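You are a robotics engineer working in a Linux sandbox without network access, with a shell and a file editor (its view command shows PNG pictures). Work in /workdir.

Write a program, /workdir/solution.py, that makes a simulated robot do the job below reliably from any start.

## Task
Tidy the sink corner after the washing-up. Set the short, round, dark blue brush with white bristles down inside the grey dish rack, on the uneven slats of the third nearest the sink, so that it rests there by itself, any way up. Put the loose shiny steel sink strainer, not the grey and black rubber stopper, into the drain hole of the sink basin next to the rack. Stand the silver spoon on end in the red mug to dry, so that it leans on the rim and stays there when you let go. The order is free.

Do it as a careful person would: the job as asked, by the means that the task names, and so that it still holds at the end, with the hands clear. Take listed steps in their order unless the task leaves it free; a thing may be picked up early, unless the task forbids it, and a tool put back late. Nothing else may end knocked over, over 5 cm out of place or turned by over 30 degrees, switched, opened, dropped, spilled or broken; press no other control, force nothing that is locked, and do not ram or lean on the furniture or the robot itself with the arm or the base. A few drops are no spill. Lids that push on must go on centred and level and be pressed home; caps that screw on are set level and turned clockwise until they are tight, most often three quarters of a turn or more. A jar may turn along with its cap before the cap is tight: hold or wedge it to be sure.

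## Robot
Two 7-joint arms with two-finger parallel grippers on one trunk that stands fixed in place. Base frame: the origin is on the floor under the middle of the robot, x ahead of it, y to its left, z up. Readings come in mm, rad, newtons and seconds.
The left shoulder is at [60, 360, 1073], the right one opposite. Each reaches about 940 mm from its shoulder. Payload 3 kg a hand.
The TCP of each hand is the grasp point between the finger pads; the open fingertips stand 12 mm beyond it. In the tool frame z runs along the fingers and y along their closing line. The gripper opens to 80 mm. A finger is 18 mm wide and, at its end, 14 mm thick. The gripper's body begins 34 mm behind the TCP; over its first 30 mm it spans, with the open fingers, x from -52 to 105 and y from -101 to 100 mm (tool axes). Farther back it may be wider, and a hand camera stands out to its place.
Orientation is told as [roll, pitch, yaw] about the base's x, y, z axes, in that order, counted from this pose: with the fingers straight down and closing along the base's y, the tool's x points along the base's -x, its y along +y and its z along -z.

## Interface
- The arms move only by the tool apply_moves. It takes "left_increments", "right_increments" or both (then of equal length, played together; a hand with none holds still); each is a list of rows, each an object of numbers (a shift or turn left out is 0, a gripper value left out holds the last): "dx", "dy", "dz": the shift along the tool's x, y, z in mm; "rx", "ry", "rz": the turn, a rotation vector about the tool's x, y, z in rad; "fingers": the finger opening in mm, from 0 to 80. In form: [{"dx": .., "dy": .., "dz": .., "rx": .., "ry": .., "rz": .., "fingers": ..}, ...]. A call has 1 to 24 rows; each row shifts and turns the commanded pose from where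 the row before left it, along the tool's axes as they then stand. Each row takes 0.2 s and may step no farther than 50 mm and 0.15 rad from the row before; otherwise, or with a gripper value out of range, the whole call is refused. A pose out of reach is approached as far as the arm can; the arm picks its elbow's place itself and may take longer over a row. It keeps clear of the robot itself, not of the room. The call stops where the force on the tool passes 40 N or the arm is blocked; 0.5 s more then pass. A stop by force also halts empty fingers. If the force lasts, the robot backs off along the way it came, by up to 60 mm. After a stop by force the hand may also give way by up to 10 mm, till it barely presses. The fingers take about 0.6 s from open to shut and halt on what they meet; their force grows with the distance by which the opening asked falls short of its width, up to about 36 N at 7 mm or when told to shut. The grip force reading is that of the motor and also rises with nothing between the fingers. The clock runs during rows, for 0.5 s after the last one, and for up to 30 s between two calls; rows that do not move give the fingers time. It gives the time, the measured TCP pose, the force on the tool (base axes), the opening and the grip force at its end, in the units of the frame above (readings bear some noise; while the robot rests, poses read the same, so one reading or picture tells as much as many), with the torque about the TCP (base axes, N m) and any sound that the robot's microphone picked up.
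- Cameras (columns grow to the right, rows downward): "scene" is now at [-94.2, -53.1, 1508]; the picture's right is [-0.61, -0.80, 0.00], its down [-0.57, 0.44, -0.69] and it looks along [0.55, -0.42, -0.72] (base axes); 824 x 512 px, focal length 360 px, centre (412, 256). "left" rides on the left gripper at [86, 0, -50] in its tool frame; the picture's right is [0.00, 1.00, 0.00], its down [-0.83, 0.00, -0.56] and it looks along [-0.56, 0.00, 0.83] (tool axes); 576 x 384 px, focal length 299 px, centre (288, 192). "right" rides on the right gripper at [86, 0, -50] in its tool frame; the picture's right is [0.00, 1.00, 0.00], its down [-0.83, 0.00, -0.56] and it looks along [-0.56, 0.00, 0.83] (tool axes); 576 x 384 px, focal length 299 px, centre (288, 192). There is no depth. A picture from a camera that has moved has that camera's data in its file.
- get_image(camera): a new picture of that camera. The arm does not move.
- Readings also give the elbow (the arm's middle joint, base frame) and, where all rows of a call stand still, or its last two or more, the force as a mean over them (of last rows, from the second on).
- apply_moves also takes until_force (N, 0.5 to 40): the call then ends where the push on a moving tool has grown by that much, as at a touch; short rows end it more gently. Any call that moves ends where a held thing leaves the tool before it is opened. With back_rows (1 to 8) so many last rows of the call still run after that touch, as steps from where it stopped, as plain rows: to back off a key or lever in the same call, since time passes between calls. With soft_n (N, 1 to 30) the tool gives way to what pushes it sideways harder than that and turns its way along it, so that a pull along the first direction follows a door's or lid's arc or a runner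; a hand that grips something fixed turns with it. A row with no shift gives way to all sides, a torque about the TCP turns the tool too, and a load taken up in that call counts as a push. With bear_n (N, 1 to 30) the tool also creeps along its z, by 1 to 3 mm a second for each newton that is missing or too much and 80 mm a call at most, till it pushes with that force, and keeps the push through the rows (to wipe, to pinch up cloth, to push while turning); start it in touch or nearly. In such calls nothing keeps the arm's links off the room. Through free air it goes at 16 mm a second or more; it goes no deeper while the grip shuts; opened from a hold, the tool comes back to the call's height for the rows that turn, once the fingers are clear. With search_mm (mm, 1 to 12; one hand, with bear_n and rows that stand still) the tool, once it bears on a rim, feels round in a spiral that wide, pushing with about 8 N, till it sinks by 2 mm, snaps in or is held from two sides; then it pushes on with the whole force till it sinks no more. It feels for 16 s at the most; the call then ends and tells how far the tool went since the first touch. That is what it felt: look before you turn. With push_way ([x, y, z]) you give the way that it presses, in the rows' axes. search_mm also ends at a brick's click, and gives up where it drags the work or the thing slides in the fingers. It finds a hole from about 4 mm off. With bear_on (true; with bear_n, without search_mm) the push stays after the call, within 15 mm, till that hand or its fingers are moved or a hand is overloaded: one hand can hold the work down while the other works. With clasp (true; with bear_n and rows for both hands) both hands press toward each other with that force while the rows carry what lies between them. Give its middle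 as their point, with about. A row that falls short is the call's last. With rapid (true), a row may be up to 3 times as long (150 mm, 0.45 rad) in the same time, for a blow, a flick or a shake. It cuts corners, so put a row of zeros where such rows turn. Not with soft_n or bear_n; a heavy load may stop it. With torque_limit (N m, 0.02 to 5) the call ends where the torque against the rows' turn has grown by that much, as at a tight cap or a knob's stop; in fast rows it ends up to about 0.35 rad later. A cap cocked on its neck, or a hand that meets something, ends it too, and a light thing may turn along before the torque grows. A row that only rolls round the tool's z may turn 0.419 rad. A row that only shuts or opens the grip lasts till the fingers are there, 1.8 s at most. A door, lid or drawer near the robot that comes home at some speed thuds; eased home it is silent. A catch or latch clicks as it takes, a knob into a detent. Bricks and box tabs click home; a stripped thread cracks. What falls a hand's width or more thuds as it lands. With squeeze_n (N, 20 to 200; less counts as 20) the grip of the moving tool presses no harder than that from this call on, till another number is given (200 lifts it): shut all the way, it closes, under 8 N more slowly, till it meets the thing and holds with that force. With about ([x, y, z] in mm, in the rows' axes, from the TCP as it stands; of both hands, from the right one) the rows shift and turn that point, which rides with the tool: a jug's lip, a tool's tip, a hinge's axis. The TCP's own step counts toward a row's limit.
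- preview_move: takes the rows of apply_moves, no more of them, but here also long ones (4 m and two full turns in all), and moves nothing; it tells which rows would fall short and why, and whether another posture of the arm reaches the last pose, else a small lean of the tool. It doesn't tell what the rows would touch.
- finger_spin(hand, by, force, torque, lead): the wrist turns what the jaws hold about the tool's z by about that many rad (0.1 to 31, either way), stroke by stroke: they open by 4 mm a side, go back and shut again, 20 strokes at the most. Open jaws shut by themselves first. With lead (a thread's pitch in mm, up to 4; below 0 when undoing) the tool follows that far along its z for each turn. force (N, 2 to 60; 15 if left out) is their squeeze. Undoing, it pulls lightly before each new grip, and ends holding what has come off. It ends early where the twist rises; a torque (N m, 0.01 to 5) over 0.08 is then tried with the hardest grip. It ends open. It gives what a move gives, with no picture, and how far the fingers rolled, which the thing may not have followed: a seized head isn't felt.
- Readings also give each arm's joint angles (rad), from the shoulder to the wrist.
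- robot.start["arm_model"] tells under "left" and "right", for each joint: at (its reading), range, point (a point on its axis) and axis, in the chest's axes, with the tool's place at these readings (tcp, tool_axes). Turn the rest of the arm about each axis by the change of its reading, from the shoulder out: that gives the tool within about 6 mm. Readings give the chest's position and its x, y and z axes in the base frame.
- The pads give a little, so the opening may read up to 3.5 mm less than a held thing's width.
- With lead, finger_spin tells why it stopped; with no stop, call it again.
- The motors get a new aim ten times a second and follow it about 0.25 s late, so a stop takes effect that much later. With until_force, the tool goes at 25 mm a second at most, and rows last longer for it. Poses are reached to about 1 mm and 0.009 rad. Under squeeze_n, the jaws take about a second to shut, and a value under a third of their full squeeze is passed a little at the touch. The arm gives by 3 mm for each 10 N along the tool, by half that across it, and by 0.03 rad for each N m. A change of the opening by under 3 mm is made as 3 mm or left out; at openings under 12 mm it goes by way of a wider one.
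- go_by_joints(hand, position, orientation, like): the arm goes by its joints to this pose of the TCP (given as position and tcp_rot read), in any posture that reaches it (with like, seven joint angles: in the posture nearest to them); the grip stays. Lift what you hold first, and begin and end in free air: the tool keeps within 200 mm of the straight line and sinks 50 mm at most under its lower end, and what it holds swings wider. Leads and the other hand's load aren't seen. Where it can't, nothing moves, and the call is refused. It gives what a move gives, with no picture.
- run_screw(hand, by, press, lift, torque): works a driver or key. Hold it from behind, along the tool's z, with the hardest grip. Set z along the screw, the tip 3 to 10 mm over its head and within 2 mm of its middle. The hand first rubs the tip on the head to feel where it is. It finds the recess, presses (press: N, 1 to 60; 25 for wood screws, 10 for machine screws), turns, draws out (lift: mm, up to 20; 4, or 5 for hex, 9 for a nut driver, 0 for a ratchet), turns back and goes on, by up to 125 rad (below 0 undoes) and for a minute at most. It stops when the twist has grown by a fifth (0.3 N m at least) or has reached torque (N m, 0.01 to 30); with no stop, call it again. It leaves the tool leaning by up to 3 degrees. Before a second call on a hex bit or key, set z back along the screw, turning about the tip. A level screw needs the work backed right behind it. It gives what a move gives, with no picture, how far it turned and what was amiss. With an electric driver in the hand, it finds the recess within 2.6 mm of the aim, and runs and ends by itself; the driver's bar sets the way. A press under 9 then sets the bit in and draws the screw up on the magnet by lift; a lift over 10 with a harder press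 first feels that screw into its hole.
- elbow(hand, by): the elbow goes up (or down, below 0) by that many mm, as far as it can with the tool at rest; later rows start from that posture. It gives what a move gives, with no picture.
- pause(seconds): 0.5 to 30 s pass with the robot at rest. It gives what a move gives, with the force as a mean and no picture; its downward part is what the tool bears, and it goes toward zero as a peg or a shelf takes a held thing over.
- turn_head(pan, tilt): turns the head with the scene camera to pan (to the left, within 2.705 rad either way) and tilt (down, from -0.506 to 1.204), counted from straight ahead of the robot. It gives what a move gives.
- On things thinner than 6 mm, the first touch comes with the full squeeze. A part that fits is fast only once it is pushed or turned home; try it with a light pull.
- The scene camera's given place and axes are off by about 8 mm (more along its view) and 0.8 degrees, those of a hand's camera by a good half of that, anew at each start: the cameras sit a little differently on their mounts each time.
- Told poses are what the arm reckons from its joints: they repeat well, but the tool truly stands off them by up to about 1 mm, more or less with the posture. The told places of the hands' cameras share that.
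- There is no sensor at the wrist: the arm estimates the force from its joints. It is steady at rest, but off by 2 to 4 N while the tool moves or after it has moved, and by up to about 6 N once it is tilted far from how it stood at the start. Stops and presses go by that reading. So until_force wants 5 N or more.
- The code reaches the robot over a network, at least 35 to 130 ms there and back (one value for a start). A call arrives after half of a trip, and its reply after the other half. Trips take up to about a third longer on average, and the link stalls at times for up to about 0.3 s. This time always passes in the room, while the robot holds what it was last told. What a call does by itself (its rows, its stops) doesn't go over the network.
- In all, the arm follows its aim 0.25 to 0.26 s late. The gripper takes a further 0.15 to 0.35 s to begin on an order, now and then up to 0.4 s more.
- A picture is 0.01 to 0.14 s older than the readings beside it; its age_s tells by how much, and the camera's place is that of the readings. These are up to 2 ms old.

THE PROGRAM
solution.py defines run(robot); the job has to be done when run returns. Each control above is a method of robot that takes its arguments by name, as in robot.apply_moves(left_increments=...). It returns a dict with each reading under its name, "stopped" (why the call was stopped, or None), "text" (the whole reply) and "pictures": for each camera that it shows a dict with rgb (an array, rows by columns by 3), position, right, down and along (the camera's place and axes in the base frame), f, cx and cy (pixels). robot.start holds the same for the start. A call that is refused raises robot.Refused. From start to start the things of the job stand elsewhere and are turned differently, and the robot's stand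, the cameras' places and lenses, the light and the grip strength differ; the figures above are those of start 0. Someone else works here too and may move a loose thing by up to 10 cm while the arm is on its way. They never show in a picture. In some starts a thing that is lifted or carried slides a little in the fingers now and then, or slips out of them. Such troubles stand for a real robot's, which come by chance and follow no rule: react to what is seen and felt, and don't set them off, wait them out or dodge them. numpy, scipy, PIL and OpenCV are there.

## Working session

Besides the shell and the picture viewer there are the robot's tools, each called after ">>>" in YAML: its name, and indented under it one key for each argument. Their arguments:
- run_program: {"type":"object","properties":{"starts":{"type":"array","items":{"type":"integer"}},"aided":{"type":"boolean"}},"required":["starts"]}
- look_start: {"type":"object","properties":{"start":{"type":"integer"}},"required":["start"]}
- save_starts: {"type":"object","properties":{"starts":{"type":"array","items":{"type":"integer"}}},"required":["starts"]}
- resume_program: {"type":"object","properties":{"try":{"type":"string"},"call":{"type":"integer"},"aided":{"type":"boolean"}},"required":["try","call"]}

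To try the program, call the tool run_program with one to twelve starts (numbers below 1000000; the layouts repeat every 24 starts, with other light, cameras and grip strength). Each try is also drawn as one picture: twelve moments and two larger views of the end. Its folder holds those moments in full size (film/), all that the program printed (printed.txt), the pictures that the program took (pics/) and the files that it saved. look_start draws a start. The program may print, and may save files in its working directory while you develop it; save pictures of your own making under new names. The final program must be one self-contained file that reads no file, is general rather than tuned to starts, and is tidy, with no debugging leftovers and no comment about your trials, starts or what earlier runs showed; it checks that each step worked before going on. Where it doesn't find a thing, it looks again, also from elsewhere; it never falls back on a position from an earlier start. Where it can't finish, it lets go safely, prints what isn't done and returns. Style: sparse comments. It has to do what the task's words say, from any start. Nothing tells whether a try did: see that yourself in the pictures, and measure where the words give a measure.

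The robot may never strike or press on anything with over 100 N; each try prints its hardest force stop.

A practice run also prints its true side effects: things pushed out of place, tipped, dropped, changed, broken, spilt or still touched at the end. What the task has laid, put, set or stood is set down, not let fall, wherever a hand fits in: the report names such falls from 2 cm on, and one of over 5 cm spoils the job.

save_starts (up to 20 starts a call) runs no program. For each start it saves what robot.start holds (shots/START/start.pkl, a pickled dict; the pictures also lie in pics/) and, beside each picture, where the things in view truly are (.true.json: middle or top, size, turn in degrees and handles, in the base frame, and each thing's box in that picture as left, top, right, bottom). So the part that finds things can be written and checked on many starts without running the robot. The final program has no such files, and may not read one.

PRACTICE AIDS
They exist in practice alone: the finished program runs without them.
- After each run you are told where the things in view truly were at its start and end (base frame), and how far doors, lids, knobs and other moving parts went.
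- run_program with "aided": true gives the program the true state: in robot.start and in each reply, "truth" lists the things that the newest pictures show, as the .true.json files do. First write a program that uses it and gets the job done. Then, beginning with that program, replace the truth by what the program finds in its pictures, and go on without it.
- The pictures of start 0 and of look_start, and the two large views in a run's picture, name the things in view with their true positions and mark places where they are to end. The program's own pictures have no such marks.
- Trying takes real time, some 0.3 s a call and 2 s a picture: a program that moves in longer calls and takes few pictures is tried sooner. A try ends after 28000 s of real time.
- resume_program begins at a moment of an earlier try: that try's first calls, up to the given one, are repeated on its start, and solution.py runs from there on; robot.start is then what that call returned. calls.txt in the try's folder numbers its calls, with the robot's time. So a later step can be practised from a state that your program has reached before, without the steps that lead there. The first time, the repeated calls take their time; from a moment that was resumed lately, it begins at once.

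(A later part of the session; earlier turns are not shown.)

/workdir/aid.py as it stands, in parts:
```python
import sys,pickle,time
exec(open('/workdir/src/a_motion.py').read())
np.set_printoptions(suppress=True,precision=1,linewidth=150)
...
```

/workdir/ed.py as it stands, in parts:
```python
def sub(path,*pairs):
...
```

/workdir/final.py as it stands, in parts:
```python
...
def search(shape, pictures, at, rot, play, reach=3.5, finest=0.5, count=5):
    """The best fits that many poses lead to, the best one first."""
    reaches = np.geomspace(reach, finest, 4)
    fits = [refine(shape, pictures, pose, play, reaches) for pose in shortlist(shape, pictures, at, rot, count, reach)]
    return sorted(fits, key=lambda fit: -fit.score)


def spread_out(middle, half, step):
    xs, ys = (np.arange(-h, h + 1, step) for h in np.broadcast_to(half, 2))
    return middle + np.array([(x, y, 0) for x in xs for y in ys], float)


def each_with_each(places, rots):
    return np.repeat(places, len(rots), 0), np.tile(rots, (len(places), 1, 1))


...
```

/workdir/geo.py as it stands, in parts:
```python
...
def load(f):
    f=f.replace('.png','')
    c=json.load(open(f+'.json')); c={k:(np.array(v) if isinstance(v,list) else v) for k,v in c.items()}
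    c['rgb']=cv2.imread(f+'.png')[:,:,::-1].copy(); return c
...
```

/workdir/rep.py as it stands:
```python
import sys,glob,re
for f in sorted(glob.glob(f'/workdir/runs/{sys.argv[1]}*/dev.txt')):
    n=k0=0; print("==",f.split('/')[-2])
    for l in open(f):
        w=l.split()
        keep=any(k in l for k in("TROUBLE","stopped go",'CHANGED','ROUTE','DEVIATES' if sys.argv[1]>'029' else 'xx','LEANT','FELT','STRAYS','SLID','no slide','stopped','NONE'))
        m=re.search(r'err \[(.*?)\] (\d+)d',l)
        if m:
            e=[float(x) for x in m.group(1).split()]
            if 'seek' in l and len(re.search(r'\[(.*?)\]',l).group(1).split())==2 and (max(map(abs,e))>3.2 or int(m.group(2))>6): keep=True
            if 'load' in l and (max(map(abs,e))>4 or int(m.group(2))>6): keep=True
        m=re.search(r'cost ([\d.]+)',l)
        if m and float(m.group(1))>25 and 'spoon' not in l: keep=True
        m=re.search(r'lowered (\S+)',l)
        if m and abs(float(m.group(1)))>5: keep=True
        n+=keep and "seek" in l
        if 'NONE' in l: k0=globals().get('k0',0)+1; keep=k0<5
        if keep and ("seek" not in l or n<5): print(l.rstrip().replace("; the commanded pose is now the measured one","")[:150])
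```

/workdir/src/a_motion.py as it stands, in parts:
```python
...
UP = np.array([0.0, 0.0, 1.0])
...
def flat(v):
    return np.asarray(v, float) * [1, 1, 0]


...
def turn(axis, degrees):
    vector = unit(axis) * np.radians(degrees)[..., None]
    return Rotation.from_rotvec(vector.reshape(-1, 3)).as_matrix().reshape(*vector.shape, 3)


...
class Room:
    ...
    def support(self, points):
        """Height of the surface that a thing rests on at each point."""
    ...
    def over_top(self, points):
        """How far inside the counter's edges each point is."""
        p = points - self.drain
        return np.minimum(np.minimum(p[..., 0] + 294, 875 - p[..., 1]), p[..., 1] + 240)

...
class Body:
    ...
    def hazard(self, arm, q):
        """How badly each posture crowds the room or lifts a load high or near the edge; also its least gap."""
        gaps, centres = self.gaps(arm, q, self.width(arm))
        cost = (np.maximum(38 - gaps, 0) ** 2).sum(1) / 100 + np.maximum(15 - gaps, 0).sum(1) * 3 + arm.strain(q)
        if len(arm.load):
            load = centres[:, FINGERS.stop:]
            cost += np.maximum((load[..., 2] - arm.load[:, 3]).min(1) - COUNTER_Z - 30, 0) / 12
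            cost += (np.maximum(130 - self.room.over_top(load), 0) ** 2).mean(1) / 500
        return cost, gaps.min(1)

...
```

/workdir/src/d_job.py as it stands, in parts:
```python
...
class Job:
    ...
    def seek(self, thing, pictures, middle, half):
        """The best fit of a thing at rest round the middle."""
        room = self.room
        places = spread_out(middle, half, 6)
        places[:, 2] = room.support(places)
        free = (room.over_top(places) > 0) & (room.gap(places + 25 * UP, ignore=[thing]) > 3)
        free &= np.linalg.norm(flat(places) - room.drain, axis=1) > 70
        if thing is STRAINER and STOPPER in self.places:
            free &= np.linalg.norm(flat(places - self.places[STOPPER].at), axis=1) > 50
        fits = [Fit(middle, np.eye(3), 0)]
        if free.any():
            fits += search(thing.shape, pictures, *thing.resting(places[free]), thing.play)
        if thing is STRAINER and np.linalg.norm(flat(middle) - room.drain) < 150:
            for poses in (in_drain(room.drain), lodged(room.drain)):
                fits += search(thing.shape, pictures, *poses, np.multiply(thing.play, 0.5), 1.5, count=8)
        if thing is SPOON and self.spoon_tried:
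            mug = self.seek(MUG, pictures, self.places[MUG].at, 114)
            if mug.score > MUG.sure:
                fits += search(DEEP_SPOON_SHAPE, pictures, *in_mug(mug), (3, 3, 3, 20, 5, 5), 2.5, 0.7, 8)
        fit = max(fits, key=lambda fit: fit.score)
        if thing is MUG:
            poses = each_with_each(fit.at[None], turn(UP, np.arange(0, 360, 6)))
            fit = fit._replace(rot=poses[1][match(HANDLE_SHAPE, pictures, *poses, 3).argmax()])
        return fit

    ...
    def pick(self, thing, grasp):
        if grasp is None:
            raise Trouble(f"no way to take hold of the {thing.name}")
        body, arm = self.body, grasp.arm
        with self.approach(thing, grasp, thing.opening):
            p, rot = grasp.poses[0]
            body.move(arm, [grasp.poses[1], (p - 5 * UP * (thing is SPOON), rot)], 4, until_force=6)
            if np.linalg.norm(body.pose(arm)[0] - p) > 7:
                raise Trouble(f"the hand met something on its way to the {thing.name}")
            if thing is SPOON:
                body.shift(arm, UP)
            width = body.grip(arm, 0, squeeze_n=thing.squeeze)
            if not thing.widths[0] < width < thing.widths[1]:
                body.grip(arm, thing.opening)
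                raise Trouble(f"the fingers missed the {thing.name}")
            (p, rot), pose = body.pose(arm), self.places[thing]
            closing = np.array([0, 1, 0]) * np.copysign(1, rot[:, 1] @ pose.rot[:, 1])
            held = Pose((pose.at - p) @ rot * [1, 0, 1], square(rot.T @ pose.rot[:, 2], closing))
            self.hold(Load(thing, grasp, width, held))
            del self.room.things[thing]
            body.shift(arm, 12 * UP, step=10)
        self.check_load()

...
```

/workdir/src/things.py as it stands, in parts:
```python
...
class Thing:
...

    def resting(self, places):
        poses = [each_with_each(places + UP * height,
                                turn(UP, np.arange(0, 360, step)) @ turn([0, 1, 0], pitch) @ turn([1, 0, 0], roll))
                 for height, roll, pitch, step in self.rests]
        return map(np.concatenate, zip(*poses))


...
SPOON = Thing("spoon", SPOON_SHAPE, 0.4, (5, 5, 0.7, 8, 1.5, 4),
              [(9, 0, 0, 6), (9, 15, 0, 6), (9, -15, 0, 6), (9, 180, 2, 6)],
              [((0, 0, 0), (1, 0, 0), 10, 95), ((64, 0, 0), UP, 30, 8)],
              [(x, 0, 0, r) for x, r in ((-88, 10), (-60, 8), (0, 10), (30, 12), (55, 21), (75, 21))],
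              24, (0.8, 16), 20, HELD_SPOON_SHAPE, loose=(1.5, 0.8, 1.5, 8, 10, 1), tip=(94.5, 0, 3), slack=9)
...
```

```bash
cd /workdir && cat > /tmp/e1.py <<'E'
from ed import sub
sub('src/things.py',
(('    def resting(self, places):','        return map(np.concatenate'),'''    def resting(self, places, yaws=None):
        poses = [each_with_each(places + UP * height, turn(UP, np.arange(0, 360, step) if yaws is None else yaws)
                                @ turn([0, 1, 0], pitch) @ turn([1, 0, 0], roll))
                 for height, roll, pitch, step in self.rests]
'''))
sub('src/d_job.py',
('''        if thing is SPOON and self.spoon_tried:
            mug =''','''        if thing is SPOON:
            at, rot, _ = max(fits, key=lambda fit: fit.score)
            yaws = np.degrees(np.arctan2(rot[1, 0], rot[0, 0])) + np.array([-2, 0, 2])
            poses = SPOON.resting(spread_out(flat(at) + UP * room.support(at), 14, 2), yaws)
            fits += search(SPOON.shape, pictures, *poses, np.multiply(SPOON.play, 0.5), 1.5, count=8)
        if thing is SPOON and self.spoon_tried:
            mug ='''))
sub('src/a_motion.py',
('cost += (np.maximum(130 - self.room.over_top(load), 0) ** 2).mean(1) / 500','cost += np.maximum(110 - self.room.over_top(load.mean(1)), 0) ** 2 / 200'))
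E
PYTHONPATH=/workdir python /tmp/e1.py; python build.py dev
```

```text
[] 1819
```

>>> run_program:
  starts: [140,141,142,143,144,145,146,147,148,149,150,158]
  aided: true

```text
start 140: the program ran to its end; ended at 302 s after 180 calls; force stops 0; side effects: none; picture: runs/042_start140/film.png
truly, at the start (base frame, mm): palm brush middle [767.0, -301.0, 958.0], turned -6.0 degrees; dish rack top [619.0, 14.0, 941.0], turned -90.0 degrees; basket strainer middle [771.0, -395.0, 951.0], turned -89.0 degrees; basket drain hole top [509.0, -349.0, 728.0], turned -90.0 degrees; spoon middle [305.0, 212.0, 919.0], turned 82.0 degrees; dish rack middle [639.0, 115.0, 979.0], turned -90.0 degrees; rack cutlery cup middle [812.0, -8.0, 969.0], turned -90.0 degrees; disposer stopper middle [742.0, -176.0, 930.0], turned -90.0 degrees; pull-down spray head middle [586.0, -369.0, 1147.0], slid to -0.0 (shut 0.0, open 75.0); mug middle [291.0, -49.0, 957.0], turned 76.0 degrees
truly, at the end (base frame, mm): palm brush middle [596.0, 11.0, 970.0], turned -1.0 degrees; basket strainer middle [510.0, -347.0, 735.0], turned 39.0 degrees; basket drain hole top [509.0, -349.0, 728.0], turned -90.0 degrees; spoon middle [310.0, -80.0, 993.0], turned 151.0 degrees; red mug top [287.0, -66.0, 917.0], turned 76.0 degrees; tea towel middle [431.0, 425.0, 913.0], its own corners [[305.0, 515.0, 911.0], [303.0, 509.0, 913.0], [313.0, 510.0, 914.0], [314.0, 513.0, 916.0]], 26% lying open; pull-down spray head middle [586.0, -369.0, 1147.0], slid to -0.0 (shut 0.0, open 75.0); tap spout middle [691.0, -471.0, 1252.0], turned to -45.1 degrees (shut -45.0, open 48.0)
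truly, parts that move: pull-down spray head slides from 0 (shut) to 75 (open) mm: -0 at the start, -0 to -0 on the way, -0 at the end; tap spout turns from -45 (shut) to 48 (open) degrees: -45.1 at the start, -45.1 to -45.1 on the way, -45.1 at the end; tap lever turns from 0 (shut) to 42 (open) degrees: -0 at the start, -0 to -0 on the way, -0 at the end; brush soap button slides from 0 (shut) to 6 (open) mm: -0 at the start, -0 to -0 on the way, -0 at the end; tap heat knob turns from 0 (shut) to 90 (open) degrees: -0 at the start, -0 to -0 on the way, -0 at the end; left sink cupboard door turns from 0 (shut) to 108 (open) degrees: 0 at the start, 0 to 0 on the way, 0 at the end; pan cupboard door turns from 0 (shut) to 108 (open) degrees: 0 at the start, 0 to 0 on the way, 0 at the end
Done.

start 141: the program ran to its end; ended at 339 s after 199 calls; force stops 0; side effects: none; picture: runs/042_start141/film.png
truly, at the start (base frame, mm): palm brush middle [767.0, -301.0, 958.0], turned -6.0 degrees; dish rack top [619.0, 14.0, 941.0], turned -90.0 degrees; basket strainer middle [771.0, -395.0, 951.0], turned -89.0 degrees; basket drain hole top [509.0, -349.0, 728.0], turned -90.0 degrees; spoon middle [320.0, 119.0, 919.0], turned 134.0 degrees; pull-down spray head middle [586.0, -369.0, 1147.0], slid to -0.0 (shut 0.0, open 75.0); spray button middle [590.0, -385.0, 1134.0], slid to -0.0 (shut 0.0, open 2.0); mug middle [320.0, -48.0, 957.0], turned -90.0 degrees; dish rack middle [639.0, 115.0, 979.0], turned -90.0 degrees; tap spout middle [691.0, -471.0, 1252.0], turned to -45.1 degrees (shut -45.0, open 48.0); rack cutlery cup middle [812.0, -8.0, 969.0], turned -90.0 degrees; disposer stopper middle [742.0, -176.0, 930.0], turned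 -90.0 degrees
truly, at the end (base frame, mm): palm brush middle [600.0, 13.0, 971.0], turned 0.0 degrees; dish rack top [619.0, 14.0, 941.0], turned -90.0 degrees; basket strainer middle [509.0, -349.0, 735.0], turned -29.0 degrees; basket drain hole top [509.0, -349.0, 728.0], turned -90.0 degrees; spoon middle [307.0, -53.0, 992.0], turned 61.0 degrees; tea towel middle [431.0, 425.0, 913.0], its own corners [[305.0, 515.0, 911.0], [303.0, 509.0, 913.0], [313.0, 510.0, 914.0], [314.0, 513.0, 916.0]], 26% lying open; pull-down spray head middle [586.0, -369.0, 1147.0], slid to -0.0 (shut 0.0, open 75.0); tap spout middle [691.0, -471.0, 1252.0], turned to -45.1 degrees (shut -45.0, open 48.0)
truly, parts that move: pull-down spray head slides from 0 (shut) to 75 (open) mm: -0 at the start, -0 to -0 on the way, -0 at the end; spray button slides from 0 (shut) to 2 (open) mm: -0 at the start, -0 to -0 on the way, -0 at the end; tap spout turns from -45 (shut) to 48 (open) degrees: -45.1 at the start, -45.1 to -45.1 on the way, -45.1 at the end; tap lever turns from 0 (shut) to 42 (open) degrees: -0 at the start, -0 to -0 on the way, -0 at the end; brush soap button slides from 0 (shut) to 6 (open) mm: -0 at the start, -0 to -0 on the way, -0 at the end; tap heat knob turns from 0 (shut) to 90 (open) degrees: -0 at the start, -0 to -0 on the way, -0 at the end; left sink cupboard door turns from 0 (shut) to 108 (open) degrees: 0 at the start, 0 to 0 on the way, 0 at the end; pan cupboard door turns from 0 (shut) to 108 (open) degrees: 0 at the start, 0 to 0 on the way, 0 at the end
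Done.

start 142: the program ran to its end; ended at 372 s after 214 calls; force stops 0; side effects: none; picture: runs/042_start142/film.png
truly, at the start (base frame, mm): palm brush middle [817.0, -452.0, 958.0], turned -6.0 degrees; dish rack top [669.0, -136.0, 941.0], turned -90.0 degrees; basket strainer middle [821.0, -545.0, 951.0], turned -89.0 degrees; basket drain hole top [558.0, -499.0, 728.0], turned -90.0 degrees; spoon middle [375.0, -13.0, 919.0], turned 146.0 degrees; mug middle [336.0, -170.0, 957.0], turned -99.0 degrees; dish rack middle [689.0, -36.0, 979.0], turned -90.0 degrees; pull-down spray head middle [636.0, -519.0, 1147.0], slid to -0.0 (shut 0.0, open 75.0)
truly, at the end (base frame, mm): palm brush middle [686.0, -129.0, 971.0], turned 4.0 degrees; dish rack top [669.0, -136.0, 941.0], turned -90.0 degrees; basket strainer middle [558.0, -499.0, 735.0], turned -19.0 degrees; basket drain hole top [558.0, -499.0, 728.0], turned -90.0 degrees; spoon middle [337.0, -126.0, 993.0], turned -85.0 degrees; pull-down spray head middle [636.0, -519.0, 1147.0], slid to -0.0 (shut 0.0, open 75.0)
truly, parts that move: pull-down spray head slides from 0 (shut) to 75 (open) mm: -0 at the start, -0 to -0 on the way, -0 at the end; brush soap button slides from 0 (shut) to 6 (open) mm: -0 at the start, -0 to -0 on the way, -0 at the end; tap spout turns from -45 (shut) to 48 (open) degrees: -45.1 at the start, -45.1 to -45.1 on the way, -45.1 at the end; tap lever turns from 0 (shut) to 42 (open) degrees: -0 at the start, -0 to -0 on the way, -0 at the end; tap heat knob turns from 0 (shut) to 90 (open) degrees: -0 at the start, -0 to -0 on the way, -0 at the end; left sink cupboard door turns from 0 (shut) to 108 (open) degrees: 0 at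 the start, 0 to 0 on the way, 0 at the end; pan cupboard door turns from 0 (shut) to 108 (open) degrees: 0 at the start, 0 to 0 on the way, 0 at the end
Done.

start 143: the program ran to its end; ended at 449 s after 270 calls; force stops 0; side effects: none; picture: runs/042_start143/film.png
truly, at the start (base frame, mm): palm brush middle [817.0, -151.0, 958.0], turned -6.0 degrees; dish rack top [669.0, 164.0, 941.0], turned -90.0 degrees; basket strainer middle [821.0, -245.0, 951.0], turned -89.0 degrees; basket drain hole top [559.0, -199.0, 728.0], turned -90.0 degrees; spoon middle [343.0, 261.0, 919.0], turned 178.0 degrees; mug middle [376.0, 94.0, 957.0], turned 168.0 degrees; dish rack middle [689.0, 265.0, 979.0], turned -90.0 degrees; rack cutlery cup middle [862.0, 142.0, 969.0], turned -90.0 degrees; brush soap button middle [822.0, -104.0, 957.0], slid to -0.0 (shut 0.0, open 6.0); tap lever middle [749.0, -471.0, 990.0], turned to -0.0 degrees (shut 0.0, open 42.0); disposer stopper middle [792.0, -26.0, 930.0], turned -90.0 degrees
truly, at the end (base frame, mm): palm brush middle [675.0, 171.0, 971.0], turned 16.0 degrees; dish rack top [669.0, 164.0, 941.0], turned -90.0 degrees; basket strainer middle [559.0, -199.0, 734.0], turned -25.0 degrees; basket drain hole top [559.0, -199.0, 728.0], turned -90.0 degrees; spoon middle [420.0, 83.0, 992.0], turned 167.0 degrees; red mug top [394.0, 90.0, 917.0], turned 168.0 degrees; tea towel middle [481.0, 575.0, 913.0], its own corners [[355.0, 665.0, 911.0], [353.0, 659.0, 913.0], [363.0, 660.0, 914.0], [364.0, 663.0, 916.0]], 26% lying open
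truly, parts that move: brush soap button slides from 0 (shut) to 6 (open) mm: -0 at the start, -0 to -0 on the way, -0 at the end; tap lever turns from 0 (shut) to 42 (open) degrees: -0 at the start, -0 to -0 on the way, -0 at the end; pull-down spray head slides from 0 (shut) to 75 (open) mm: -0 at the start, -0 to -0 on the way, -0 at the end; tap spout turns from -45 (shut) to 48 (open) degrees: -45.1 at the start, -45.1 to -45.1 on the way, -45.1 at the end; tap heat knob turns from 0 (shut) to 90 (open) degrees: -0 at the start, -0 to -0 on the way, -0 at the end; spray button slides from 0 (shut) to 2 (open) mm: -0 at the start, -0 to -0 on the way, -0 at the end; left sink cupboard door turns from 0 (shut) to 108 (open) degrees: 0 at the start, 0 to 0 on the way, 0 at the end; pan cupboard door turns from 0 (shut) to 108 (open) degrees: 0 at the start, 0 to 0 on the way, 0 at the end
Done.

start 144: the program ran to its end; ended at 342 s after 201 calls; force stops 1, the hardest at 40 N; side effects: none; picture: runs/042_start144/film.png
truly, at the start (base frame, mm): palm brush middle [817.0, -502.0, 958.0], turned -6.0 degrees; dish rack top [669.0, -186.0, 941.0], turned -90.0 degrees; basket strainer middle [821.0, -595.0, 951.0], turned -89.0 degrees; basket drain hole top [558.0, -549.0, 728.0], turned -90.0 degrees; spoon middle [381.0, -22.0, 919.0], turned -10.0 degrees; pull-down spray head middle [636.0, -569.0, 1147.0], slid to -0.0 (shut 0.0, open 75.0); dish rack middle [689.0, -86.0, 979.0], turned -90.0 degrees; mug middle [392.0, -168.0, 957.0], turned 80.0 degrees; tap spout middle [741.0, -671.0, 1252.0], turned to -45.1 degrees (shut -45.0, open 48.0); tea towel middle [481.0, 225.0, 913.0], its own corners [[355.0, 315.0,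 911.0], [353.0, 309.0, 913.0], [363.0, 310.0, 914.0], [364.0, 313.0, 916.0]], 26% lying open; rack cutlery cup middle [862.0, -208.0, 969.0], turned -90.0 degrees
truly, at the end (base frame, mm): palm brush middle [651.0, -190.0, 971.0], turned -1.0 degrees; dish rack top [669.0, -186.0, 941.0], turned -90.0 degrees; basket strainer middle [559.0, -548.0, 735.0], turned -10.0 degrees; basket drain hole top [558.0, -549.0, 728.0], turned -90.0 degrees; spoon middle [420.0, -204.0, 1001.0], turned 150.0 degrees; pull-down spray head middle [636.0, -569.0, 1147.0], slid to -0.0 (shut 0.0, open 75.0)
truly, parts that move: pull-down spray head slides from 0 (shut) to 75 (open) mm: -0 at the start, -0 to -0 on the way, -0 at the end; tap spout turns from -45 (shut) to 48 (open) degrees: -45.1 at the start, -45.1 to -45.1 on the way, -45.1 at the end; brush soap button slides from 0 (shut) to 6 (open) mm: -0 at the start, -0 to -0 on the way, -0 at the end; tap lever turns from 0 (shut) to 42 (open) degrees: -0 at the start, -0 to -0 on the way, -0 at the end; tap heat knob turns from 0 (shut) to 90 (open) degrees: -0 at the start, -0 to -0 on the way, -0 at the end; spray button slides from 0 (shut) to 2 (open) mm: -0 at the start, -0 to -0 on the way, -0 at the end; left sink cupboard door turns from 0 (shut) to 108 (open) degrees: 0 at the start, 0 to 0 on the way, 0 at the end; pan cupboard door turns from 0 (shut) to 108 (open) degrees: 0 at the start, 0 to 0 on the way, 0 at the end
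Done.

start 145: the program ran to its end; ended at 328 s after 199 calls; force stops 0; side effects: none; picture: runs/042_start145/film.png
truly, at the start (base frame, mm): palm brush middle [767.0, -452.0, 958.0], turned -6.0 degrees; dish rack top [619.0, -136.0, 941.0], turned -90.0 degrees; basket strainer middle [771.0, -545.0, 951.0], turned -89.0 degrees; basket drain hole top [508.0, -499.0, 728.0], turned -90.0 degrees; spoon middle [293.0, 5.0, 919.0], turned 10.0 degrees; pull-down spray head middle [586.0, -519.0, 1147.0], slid to -0.0 (shut 0.0, open 75.0); spray button middle [590.0, -535.0, 1134.0], slid to -0.0 (shut 0.0, open 2.0); dish rack middle [639.0, -36.0, 979.0], turned -90.0 degrees; tap spout middle [691.0, -621.0, 1252.0], turned to -45.1 degrees (shut -45.0, open 48.0); mug middle [340.0, -142.0, 957.0], turned 114.0 degrees; tea towel middle [431.0, 275.0, 913.0], its own corners [[305.0, 365.0, 911.0], [303.0, 359.0, 913.0], [313.0, 360.0, 914.0], [314.0, 363.0, 916.0]], 26% lying open; rack cutlery cup middle [812.0, -158.0, 969.0], turned -90.0 degrees
truly, at the end (base frame, mm): palm brush middle [598.0, -139.0, 970.0], turned 2.0 degrees; dish rack top [619.0, -136.0, 941.0], turned -90.0 degrees; basket strainer middle [509.0, -498.0, 735.0], turned -55.0 degrees; basket drain hole top [508.0, -499.0, 728.0], turned -90.0 degrees; spoon middle [339.0, -133.0, 993.0], turned -72.0 degrees; pull-down spray head middle [586.0, -519.0, 1147.0], slid to -0.0 (shut 0.0, open 75.0); tap spout middle [691.0, -621.0, 1252.0], turned to -45.1 degrees (shut -45.0, open 48.0)
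truly, parts that move: pull-down spray head slides from 0 (shut) to 75 (open) mm: -0 at the start, -0 to -0 on the way, -0 at the end; spray button slides from 0 (shut) to 2 (open) mm: -0 at the start, -0 to -0 on the way, -0 at the end; tap spout turns from -45 (shut) to 48 (open) degrees: -45.1 at the start, -45.1 to -45.1 on the way, -45.1 at the end; brush soap button slides from 0 (shut) to 6 (open) mm: -0 at the start, -0 to -0 on the way, -0 at the end; tap lever turns from 0 (shut) to 42 (open) degrees: -0 at the start, -0 to -0 on the way, -0 at the end; tap heat knob turns from 0 (shut) to 90 (open) degrees: -0 at the start, -0 to -0 on the way, -0 at the end; left sink cupboard door turns from 0 (shut) to 108 (open) degrees: 0 at the start, 0 to 0 on the way, 0 at the end; pan cupboard door turns from 0 (shut) to 108 (open) degrees: 0 at the start, 0 to 0 on the way, 0 at the end
Done.

start 146: the program ran to its end; ended at 355 s after 209 calls; force stops 0; side effects: none; picture: runs/042_start146/film.png
truly, at the start (base frame, mm): palm brush middle [817.0, -151.0, 958.0], turned -6.0 degrees; dish rack top [669.0, 164.0, 941.0], turned -90.0 degrees; basket strainer middle [821.0, -245.0, 951.0], turned -89.0 degrees; basket drain hole top [559.0, -199.0, 728.0], turned -90.0 degrees; spoon middle [369.0, 368.0, 919.0], turned -160.0 degrees; pull-down spray head middle [636.0, -219.0, 1147.0], slid to -0.0 (shut 0.0, open 75.0); spray button middle [640.0, -235.0, 1134.0], slid to -0.0 (shut 0.0, open 2.0); tap spout middle [741.0, -321.0, 1252.0], turned to -45.1 degrees (shut -45.0, open 48.0); dish rack middle [689.0, 265.0, 979.0], turned -90.0 degrees; mug middle [350.0, 107.0, 957.0], turned 72.0 degrees; tap lever middle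 [749.0, -471.0, 990.0], turned to -0.0 degrees (shut 0.0, open 42.0); rack cutlery cup middle [862.0, 142.0, 969.0], turned -90.0 degrees; tap heat knob middle [802.0, -466.0, 991.0], turned to -0.0 degrees (shut 0.0, open 90.0); tea towel middle [481.0, 575.0, 913.0], its own corners [[355.0, 665.0, 911.0], [353.0, 659.0, 913.0], [363.0, 660.0, 914.0], [364.0, 663.0, 916.0]], 26% lying open; ribbed drip mat middle [781.0, -402.0, 923.0], turned -90.0 degrees; brush soap button middle [822.0, -104.0, 957.0], slid to -0.0 (shut 0.0, open 6.0)
truly, at the end (base frame, mm): palm brush middle [672.0, 168.0, 971.0], turned 21.0 degrees; dish rack top [669.0, 164.0, 941.0], turned -90.0 degrees; basket strainer middle [559.0, -199.0, 735.0], turned 13.0 degrees; basket drain hole top [559.0, -199.0, 728.0], turned -90.0 degrees; spoon middle [376.0, 94.0, 998.0], turned -173.0 degrees; tea towel middle [481.0, 575.0, 913.0], its own corners [[355.0, 665.0, 911.0], [353.0, 659.0, 913.0], [363.0, 660.0, 914.0], [364.0, 663.0, 916.0]], 26% lying open
truly, parts that move: pull-down spray head slides from 0 (shut) to 75 (open) mm: -0 at the start, -0 to -0 on the way, -0 at the end; spray button slides from 0 (shut) to 2 (open) mm: -0 at the start, -0 to -0 on the way, -0 at the end; tap spout turns from -45 (shut) to 48 (open) degrees: -45.1 at the start, -45.1 to -45.1 on the way, -45.1 at the end; tap lever turns from 0 (shut) to 42 (open) degrees: -0 at the start, -0 to -0 on the way, -0 at the end; tap heat knob turns from 0 (shut) to 90 (open) degrees: -0 at the start, -0 to -0 on the way, -0 at the end; brush soap button slides from 0 (shut) to 6 (open) mm: -0 at the start, -0 to -0 on the way, -0 at the end; left sink cupboard door turns from 0 (shut) to 108 (open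) degrees: 0 at the start, 0 to 0 on the way, 0 at the end; pan cupboard door turns from 0 (shut) to 108 (open) degrees: 0 at the start, 0 to 0 on the way, 0 at the end
Done.

start 147: the program ran to its end; ended at 332 s after 198 calls; force stops 0; side effects: none; picture: runs/042_start147/film.png
truly, at the start (base frame, mm): palm brush middle [767.0, -552.0, 958.0], turned -6.0 degrees; dish rack top [619.0, -236.0, 941.0], turned -90.0 degrees; basket strainer middle [771.0, -645.0, 951.0], turned -89.0 degrees; basket drain hole top [508.0, -599.0, 728.0], turned -90.0 degrees; spoon middle [337.0, -28.0, 919.0], turned -174.0 degrees; pull-down spray head middle [586.0, -619.0, 1147.0], slid to -0.0 (shut 0.0, open 75.0); dish rack middle [639.0, -136.0, 979.0], turned -90.0 degrees; tea towel middle [431.0, 175.0, 913.0], its own corners [[305.0, 265.0, 911.0], [303.0, 259.0, 913.0], [313.0, 260.0, 914.0], [314.0, 263.0, 916.0]], 26% lying open; mug middle [249.0, -244.0, 957.0], turned 84.0 degrees; disposer stopper middle [742.0, -426.0, 930.0], turned -90.0 degrees; brush soap button middle [772.0, -504.0, 957.0], slid to -0.0 (shut 0.0, open 6.0)
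truly, at the end (base frame, mm): palm brush middle [599.0, -229.0, 970.0], turned 1.0 degrees; dish rack top [619.0, -236.0, 941.0], turned -90.0 degrees; basket strainer middle [507.0, -599.0, 735.0], turned -46.0 degrees; basket drain hole top [508.0, -599.0, 728.0], turned -90.0 degrees; spoon middle [244.0, -236.0, 993.0], turned -83.0 degrees; pull-down spray head middle [586.0, -619.0, 1147.0], slid to -0.0 (shut 0.0, open 75.0); tap spout middle [691.0, -721.0, 1252.0], turned to -45.1 degrees (shut -45.0, open 48.0); mug middle [249.0, -244.0, 957.0], turned 84.0 degrees
truly, parts that move: pull-down spray head slides from 0 (shut) to 75 (open) mm: -0 at the start, -0 to -0 on the way, -0 at the end; brush soap button slides from 0 (shut) to 6 (open) mm: -0 at the start, -0 to -0 on the way, -0 at the end; tap spout turns from -45 (shut) to 48 (open) degrees: -45.1 at the start, -45.1 to -45.1 on the way, -45.1 at the end; tap lever turns from 0 (shut) to 42 (open) degrees: -0 at the start, -0 to -0 on the way, -0 at the end; tap heat knob turns from 0 (shut) to 90 (open) degrees: -0 at the start, -0 to -0 on the way, -0 at the end; spray button slides from 0 (shut) to 2 (open) mm: -0 at the start, -0 to -0 on the way, -0 at the end; left sink cupboard door turns from 0 (shut) to 108 (open) degrees: 0 at the start, 0 to 0 on the way, 0 at the end; pan cupboard door turns from 0 (shut) to 108 (open) degrees: 0 at the start, 0 to 0 on the way, 0 at the end
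Done.

start 148: the program ran to its end; ended at 307 s after 181 calls; force stops 0; side effects: none; picture: runs/042_start148/film.png
truly, at the start (base frame, mm): palm brush middle [917.0, -251.0, 958.0], turned -6.0 degrees; dish rack top [769.0, 64.0, 941.0], turned -90.0 degrees; basket strainer middle [921.0, -345.0, 951.0], turned -89.0 degrees; basket drain hole top [659.0, -299.0, 728.0], turned -90.0 degrees; spoon middle [484.0, 241.0, 919.0], turned 117.0 degrees; pull-down spray head middle [736.0, -319.0, 1147.0], slid to -0.0 (shut 0.0, open 75.0); mug middle [413.0, 7.0, 957.0], turned -68.0 degrees; tap spout middle [841.0, -421.0, 1252.0], turned to -45.1 degrees (shut -45.0, open 48.0); dish rack middle [789.0, 165.0, 979.0], turned -90.0 degrees; tea towel middle [581.0, 475.0, 913.0], its own corners [[455.0, 565.0, 911.0], [453.0, 559.0, 913.0], [463.0, 560.0, 914.0], [464.0, 563.0, 916.0]], 26% lying open
truly, at the end (base frame, mm): palm brush middle [704.0, 67.0, 971.0], turned -23.0 degrees; basket strainer middle [659.0, -300.0, 735.0], turned 7.0 degrees; basket drain hole top [659.0, -299.0, 728.0], turned -90.0 degrees; spoon middle [433.0, 21.0, 993.0], turned 180.0 degrees; tea towel middle [581.0, 475.0, 913.0], its own corners [[455.0, 565.0, 911.0], [453.0, 559.0, 913.0], [463.0, 560.0, 914.0], [464.0, 563.0, 916.0]], 26% lying open
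truly, parts that move: pull-down spray head slides from 0 (shut) to 75 (open) mm: -0 at the start, -0 to -0 on the way, -0 at the end; tap spout turns from -45 (shut) to 48 (open) degrees: -45.1 at the start, -45.1 to -45.1 on the way, -45.1 at the end; brush soap button slides from 0 (shut) to 6 (open) mm: -0 at the start, -0 to -0 on the way, -0 at the end; tap lever turns from 0 (shut) to 42 (open) degrees: -0 at the start, -0 to -0 on the way, -0 at the end; tap heat knob turns from 0 (shut) to 90 (open) degrees: -0 at the start, -0 to -0 on the way, -0 at the end; left sink cupboard door turns from 0 (shut) to 108 (open) degrees: 0 at the start, 0 to 0 on the way, 0 at the end; pan cupboard door turns from 0 (shut) to 108 (open) degrees: 0 at the start, 0 to 0 on the way, 0 at the end
Done.

start 149: the program ran to its end; ended at 339 s after 196 calls; force stops 0; side effects: none; picture: runs/042_start149/film.png
truly, at the start (base frame, mm): palm brush middle [867.0, -301.0, 958.0], turned -6.0 degrees; dish rack top [719.0, 14.0, 941.0], turned -90.0 degrees; basket strainer middle [871.0, -395.0, 951.0], turned -89.0 degrees; basket drain hole top [609.0, -349.0, 728.0], turned -90.0 degrees; spoon middle [400.0, 268.0, 919.0], turned -168.0 degrees; pull-down spray head middle [686.0, -369.0, 1147.0], slid to -0.0 (shut 0.0, open 75.0); dish rack middle [739.0, 115.0, 979.0], turned -90.0 degrees; tap spout middle [791.0, -471.0, 1252.0], turned to -45.1 degrees (shut -45.0, open 48.0); mug middle [386.0, 45.0, 957.0], turned 66.0 degrees; tea towel middle [531.0, 425.0, 913.0], its own corners [[405.0, 515.0, 911.0], [403.0, 509.0, 913.0], [413.0, 510.0, 914.0], [414.0, 513.0, 916.0]], 26% lying open; rack cutlery cup middle [912.0, -8.0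, 969.0], turned -90.0 degrees; brush soap button middle [872.0, -254.0, 957.0], slid to -0.0 (shut 0.0, open 6.0); disposer stopper middle [842.0, -176.0, 930.0], turned -90.0 degrees; tap lever middle [799.0, -621.0, 990.0], turned to -0.0 degrees (shut 0.0, open 42.0)
truly, at the end (base frame, mm): palm brush middle [689.0, 10.0, 971.0], turned 3.0 degrees; basket strainer middle [607.0, -349.0, 735.0], turned -33.0 degrees; basket drain hole top [609.0, -349.0, 728.0], turned -90.0 degrees; spoon middle [406.0, 25.0, 992.0], turned 174.0 degrees; red mug top [379.0, 29.0, 917.0], turned 66.0 degrees; tea towel middle [531.0, 425.0, 913.0], its own corners [[405.0, 515.0, 911.0], [403.0, 509.0, 913.0], [413.0, 510.0, 914.0], [414.0, 513.0, 916.0]], 26% lying open
truly, parts that move: pull-down spray head slides from 0 (shut) to 75 (open) mm: -0 at the start, -0 to -0 on the way, -0 at the end; tap spout turns from -45 (shut) to 48 (open) degrees: -45.1 at the start, -45.1 to -45.1 on the way, -45.1 at the end; brush soap button slides from 0 (shut) to 6 (open) mm: -0 at the start, -0 to -0 on the way, -0 at the end; tap lever turns from 0 (shut) to 42 (open) degrees: -0 at the start, -0 to -0 on the way, -0 at the end; tap heat knob turns from 0 (shut) to 90 (open) degrees: -0 at the start, -0 to -0 on the way, -0 at the end; left sink cupboard door turns from 0 (shut) to 108 (open) degrees: 0 at the start, 0 to 0 on the way, 0 at the end; pan cupboard door turns from 0 (shut) to 108 (open) degrees: 0 at the start, 0 to 0 on the way, 0 at the end
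Done.

start 150: the program ran to its end; ended at 353 s after 217 calls; force stops 0; side effects: none; picture: runs/042_start150/film.png
truly, at the start (base frame, mm): palm brush middle [767.0, -451.0, 958.0], turned -6.0 degrees; dish rack top [619.0, -136.0, 941.0], turned -90.0 degrees; basket strainer middle [771.0, -545.0, 951.0], turned -89.0 degrees; basket drain hole top [509.0, -499.0, 728.0], turned -90.0 degrees; spoon middle [273.0, 51.0, 919.0], turned -103.0 degrees; red mug top [323.0, -116.0, 917.0], turned -23.0 degrees; pull-down spray head middle [586.0, -519.0, 1147.0], slid to -0.0 (shut 0.0, open 75.0); mug middle [339.0, -123.0, 957.0], turned -23.0 degrees; brush soap button middle [772.0, -404.0, 957.0], slid to -0.0 (shut 0.0, open 6.0); dish rack middle [639.0, -35.0, 979.0], turned -90.0 degrees; disposer stopper middle [742.0, -326.0, 930.0], turned -90.0 degrees; tap lever middle [699.0, -771.0, 990.0], turned to -0.0 degrees (shut 0.0, open 42.0); tea towel middle [431.0, 275.0, 913.0], its own corners [[305.0, 365.0, 911.0], [303.0, 359.0, 913.0], [313.0, 360.0, 914.0], [314.0, 363.0, 916.0]], 26% lying open; ribbed drip mat middle [731.0, -702.0, 923.0], turned -90.0 degrees; tap heat knob middle [752.0, -766.0, 991.0], turned to -0.0 degrees (shut 0.0, open 90.0)
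truly, at the end (base frame, mm): palm brush middle [608.0, -138.0, 971.0], turned -1.0 degrees; dish rack top [619.0, -136.0, 941.0], turned -90.0 degrees; basket strainer middle [510.0, -499.0, 735.0], turned 4.0 degrees; basket drain hole top [509.0, -499.0, 728.0], turned -90.0 degrees; spoon middle [344.0, -140.0, 996.0], turned 130.0 degrees; red mug top [323.0, -116.0, 917.0], turned -23.0 degrees; pull-down spray head middle [586.0, -519.0, 1147.0], slid to -0.0 (shut 0.0, open 75.0); tap spout middle [691.0, -621.0, 1252.0], turned to -45.1 degrees (shut -45.0, open 48.0)
truly, parts that move: pull-down spray head slides from 0 (shut) to 75 (open) mm: -0 at the start, -0 to -0 on the way, -0 at the end; brush soap button slides from 0 (shut) to 6 (open) mm: -0 at the start, -0 to -0 on the way, -0 at the end; tap lever turns from 0 (shut) to 42 (open) degrees: -0 at the start, -0 to -0 on the way, -0 at the end; tap heat knob turns from 0 (shut) to 90 (open) degrees: -0 at the start, -0 to -0 on the way, -0 at the end; tap spout turns from -45 (shut) to 48 (open) degrees: -45.1 at the start, -45.1 to -45.1 on the way, -45.1 at the end; left sink cupboard door turns from 0 (shut) to 108 (open) degrees: 0 at the start, 0 to 0 on the way, 0 at the end; pan cupboard door turns from 0 (shut) to 108 (open) degrees: 0 at the start, 0 to 0 on the way, 0 at the end
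brush: the hand met something on its way to the brush
Done.

start 158: the program ran to its end; ended at 390 s after 230 calls; force stops 0; side effects: none; picture: runs/042_start158/film.png
truly, at the start (base frame, mm): palm brush middle [917.0, -351.0, 958.0], turned -6.0 degrees; dish rack top [769.0, -36.0, 941.0], turned -90.0 degrees; basket strainer middle [921.0, -445.0, 951.0], turned -89.0 degrees; basket drain hole top [659.0, -399.0, 728.0], turned -90.0 degrees; spoon middle [418.0, 243.0, 919.0], turned -93.0 degrees; red mug top [435.0, -34.0, 917.0], turned -87.0 degrees; dish rack middle [789.0, 65.0, 979.0], turned -90.0 degrees; tea towel middle [581.0, 375.0, 913.0], its own corners [[455.0, 465.0, 911.0], [453.0, 459.0, 913.0], [463.0, 460.0, 914.0], [464.0, 463.0, 916.0]], 26% lying open; mug middle [436.0, -52.0, 957.0], turned -87.0 degrees; rack cutlery cup middle [962.0, -58.0, 969.0], turned -90.0 degrees
truly, at the end (base frame, mm): palm brush middle [750.0, -38.0, 971.0], turned 2.0 degrees; basket strainer middle [660.0, -400.0, 735.0], turned -14.0 degrees; basket drain hole top [659.0, -399.0, 728.0], turned -90.0 degrees; spoon middle [435.0, -61.0, 992.0], turned 89.0 degrees
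truly, parts that move: pull-down spray head slides from 0 (shut) to 75 (open) mm: -0 at the start, -0 to -0 on the way, -0 at the end; tap spout turns from -45 (shut) to 48 (open) degrees: -45.1 at the start, -45.1 to -45.1 on the way, -45.1 at the end; brush soap button slides from 0 (shut) to 6 (open) mm: -0 at the start, -0 to -0 on the way, -0 at the end; tap lever turns from 0 (shut) to 42 (open) degrees: -0 at the start, -0 to -0 on the way, -0 at the end; tap heat knob turns from 0 (shut) to 90 (open) degrees: -0 at the start, -0 to -0 on the way, -0 at the end; left sink cupboard door turns from 0 (shut) to 108 (open) degrees: 0 at the start, 0 to 0 on the way, 0 at the end; pan cupboard door turns from 0 (shut) to 108 (open) degrees: 0 at the start, 0 to 0 on the way, 0 at the end
spoon: the spoon has slipped out of the fingers
Done.
```

```bash
cd /workdir; python rep.py 042
```

```text
== 042_start140
141   load 22 CHANGED [10.9  1.4 25.3] w 14.6 err [ 1.   1.  -0.8] 3d
252   load 38 CHANGED [25.3 -0.1 29.6] w 9.2 err [-1.5  0.6  0.9] 2d
278 seek spoon [44, 45] [-200.  269.  982.] tilt 119.0 0.39 err [ -2.2   1.4 -10.9] 3d 2.7s
== 042_start141
== 042_start142
281   move {'until_force': 6} [ 0.7  0.2 10.5] [0.6, 0.1, 0.0] stopped in row 11 (right hand): the force on the tool changed by as mu
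288   STRAYS False [-0.2  0.9 -3. ] 0.1 [0.44, -0.03, 0.63, 2.22, 0.01, 0.95, -1.51]
288   SLID 16.0 [-224.   541.7  918.5] err [ 0.4  0.6 -0.5] 3d
294 seek mug [42, 43] [-220.  347.  956.] tilt 0.0 0.63 err [-0.4  0.5 -1. ] 171d 0.6s
366 seek spoon [54, 55] [-222.  377.  993.] tilt 51.0 0.56 err [-0.3  4.5 -0.3] 2d 2.7s
== 042_start143
87   STRAYS False [-0.4 -0.8 -2.9] 0.1 [0.11, 0.79, 0.37, 1.28, -0.86, 1.01, -0.58]
295   load 45 CHANGED [30.5 -0.1 23. ] w 9.5 err [-4.5  0.2 -0.6] 4d
300   load 47  [30.5 -0.1 23. ] w 9.5 err [-4.3 -0.3 -0.8] 4d
303   load 49  [30.5 -0.1 23. ] w 9.5 err [-4.6 -0.1 -0.3] 4d
324 seek spoon [51, 52] [-141.  283.  990.] tilt 131.0 0.34 err [-2.4  0.9 -1.6] 7d 2.8s
371 seek spoon [59, 60] [-134.  280.  989.] tilt 59.0 0.42 err [ 4.6 -1.7 -3. ] 2d 4.5s
415 seek spoon [67, 68] [-182.  258.  988.] tilt 80.0 0.36 err [-43.2 -23.5  -3.6] 53d 3.2s
== 042_start144
204   load 29 CHANGED [ 6.1 -0.7 28.1] w 15.2 err [-0.2 -0.9  0.9] 2d
283 stopped apply_moves stopped in row 15 (right hand): the force on the tool passed its limit at 40 N (the readings are from after the stop); the com
== 042_start145
== 042_start146
85   STRAYS False [-0.4  1.7  2.7] 0.4 [0.29, 0.78, 0.11, 1.28, -0.7, 0.95, -0.65]
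349 seek spoon [49, 50] [-183.  295.  993.] tilt 65.0 0.47 err [-0.7  2.4 -5.2] 5d 2.0s
== 042_start147
258   spoon_grasp r NONE
258   spoon_grasp l NONE
286   ROUTE [11.9 42.9] 12.0 2.0s
== 042_start148
122   strainer_grasp r [-75.2  37.4   0.   -0.6] gap 9.2 cost 46.7
148   load 22 CHANGED [29.8 -0.7 12.2] w 14.4 err [-1.2  1.5  2.1] 2d
165   lowered 5.5 w 14.5
== 042_start149
== 042_start150
== 042_start158
120   strainer_grasp r [-70.1  62.2   0.    0. ] gap 9.4 cost 35.7
144   load 22 CHANGED [22.7  1.3 22.7] w 14.3 err [-0.   0.7  0.8] 4d
207   lowered 21.1 w 14.9
211   move {'until_force': 5} [-0.5  0.1  6.1] [-1.4, 0.8, 1.7] stopped in row 15 (right hand): the force on the tool changed by as mu
211   FELT [ 2.3 -0.3  1.1]
299 stopped apply_moves stopped in row 3 (left hand): the held thing left the tool
299 TROUBLE move stopped in row 3 (left hand): the held thing left the tool w 0.0
300 TROUBLE check_grip the spoon has slipped out of the fingers w 23.9
305 seek mug [44, 45] [-166.  465.  957.] tilt 0.0 0.02 err [56.2 97.7 -0.1] 171d 0.4s
354   load 52 CHANGED [16.3 -1.9 33.2] w 8.7 err [-1.7  0.5 -3.1] 2d
```

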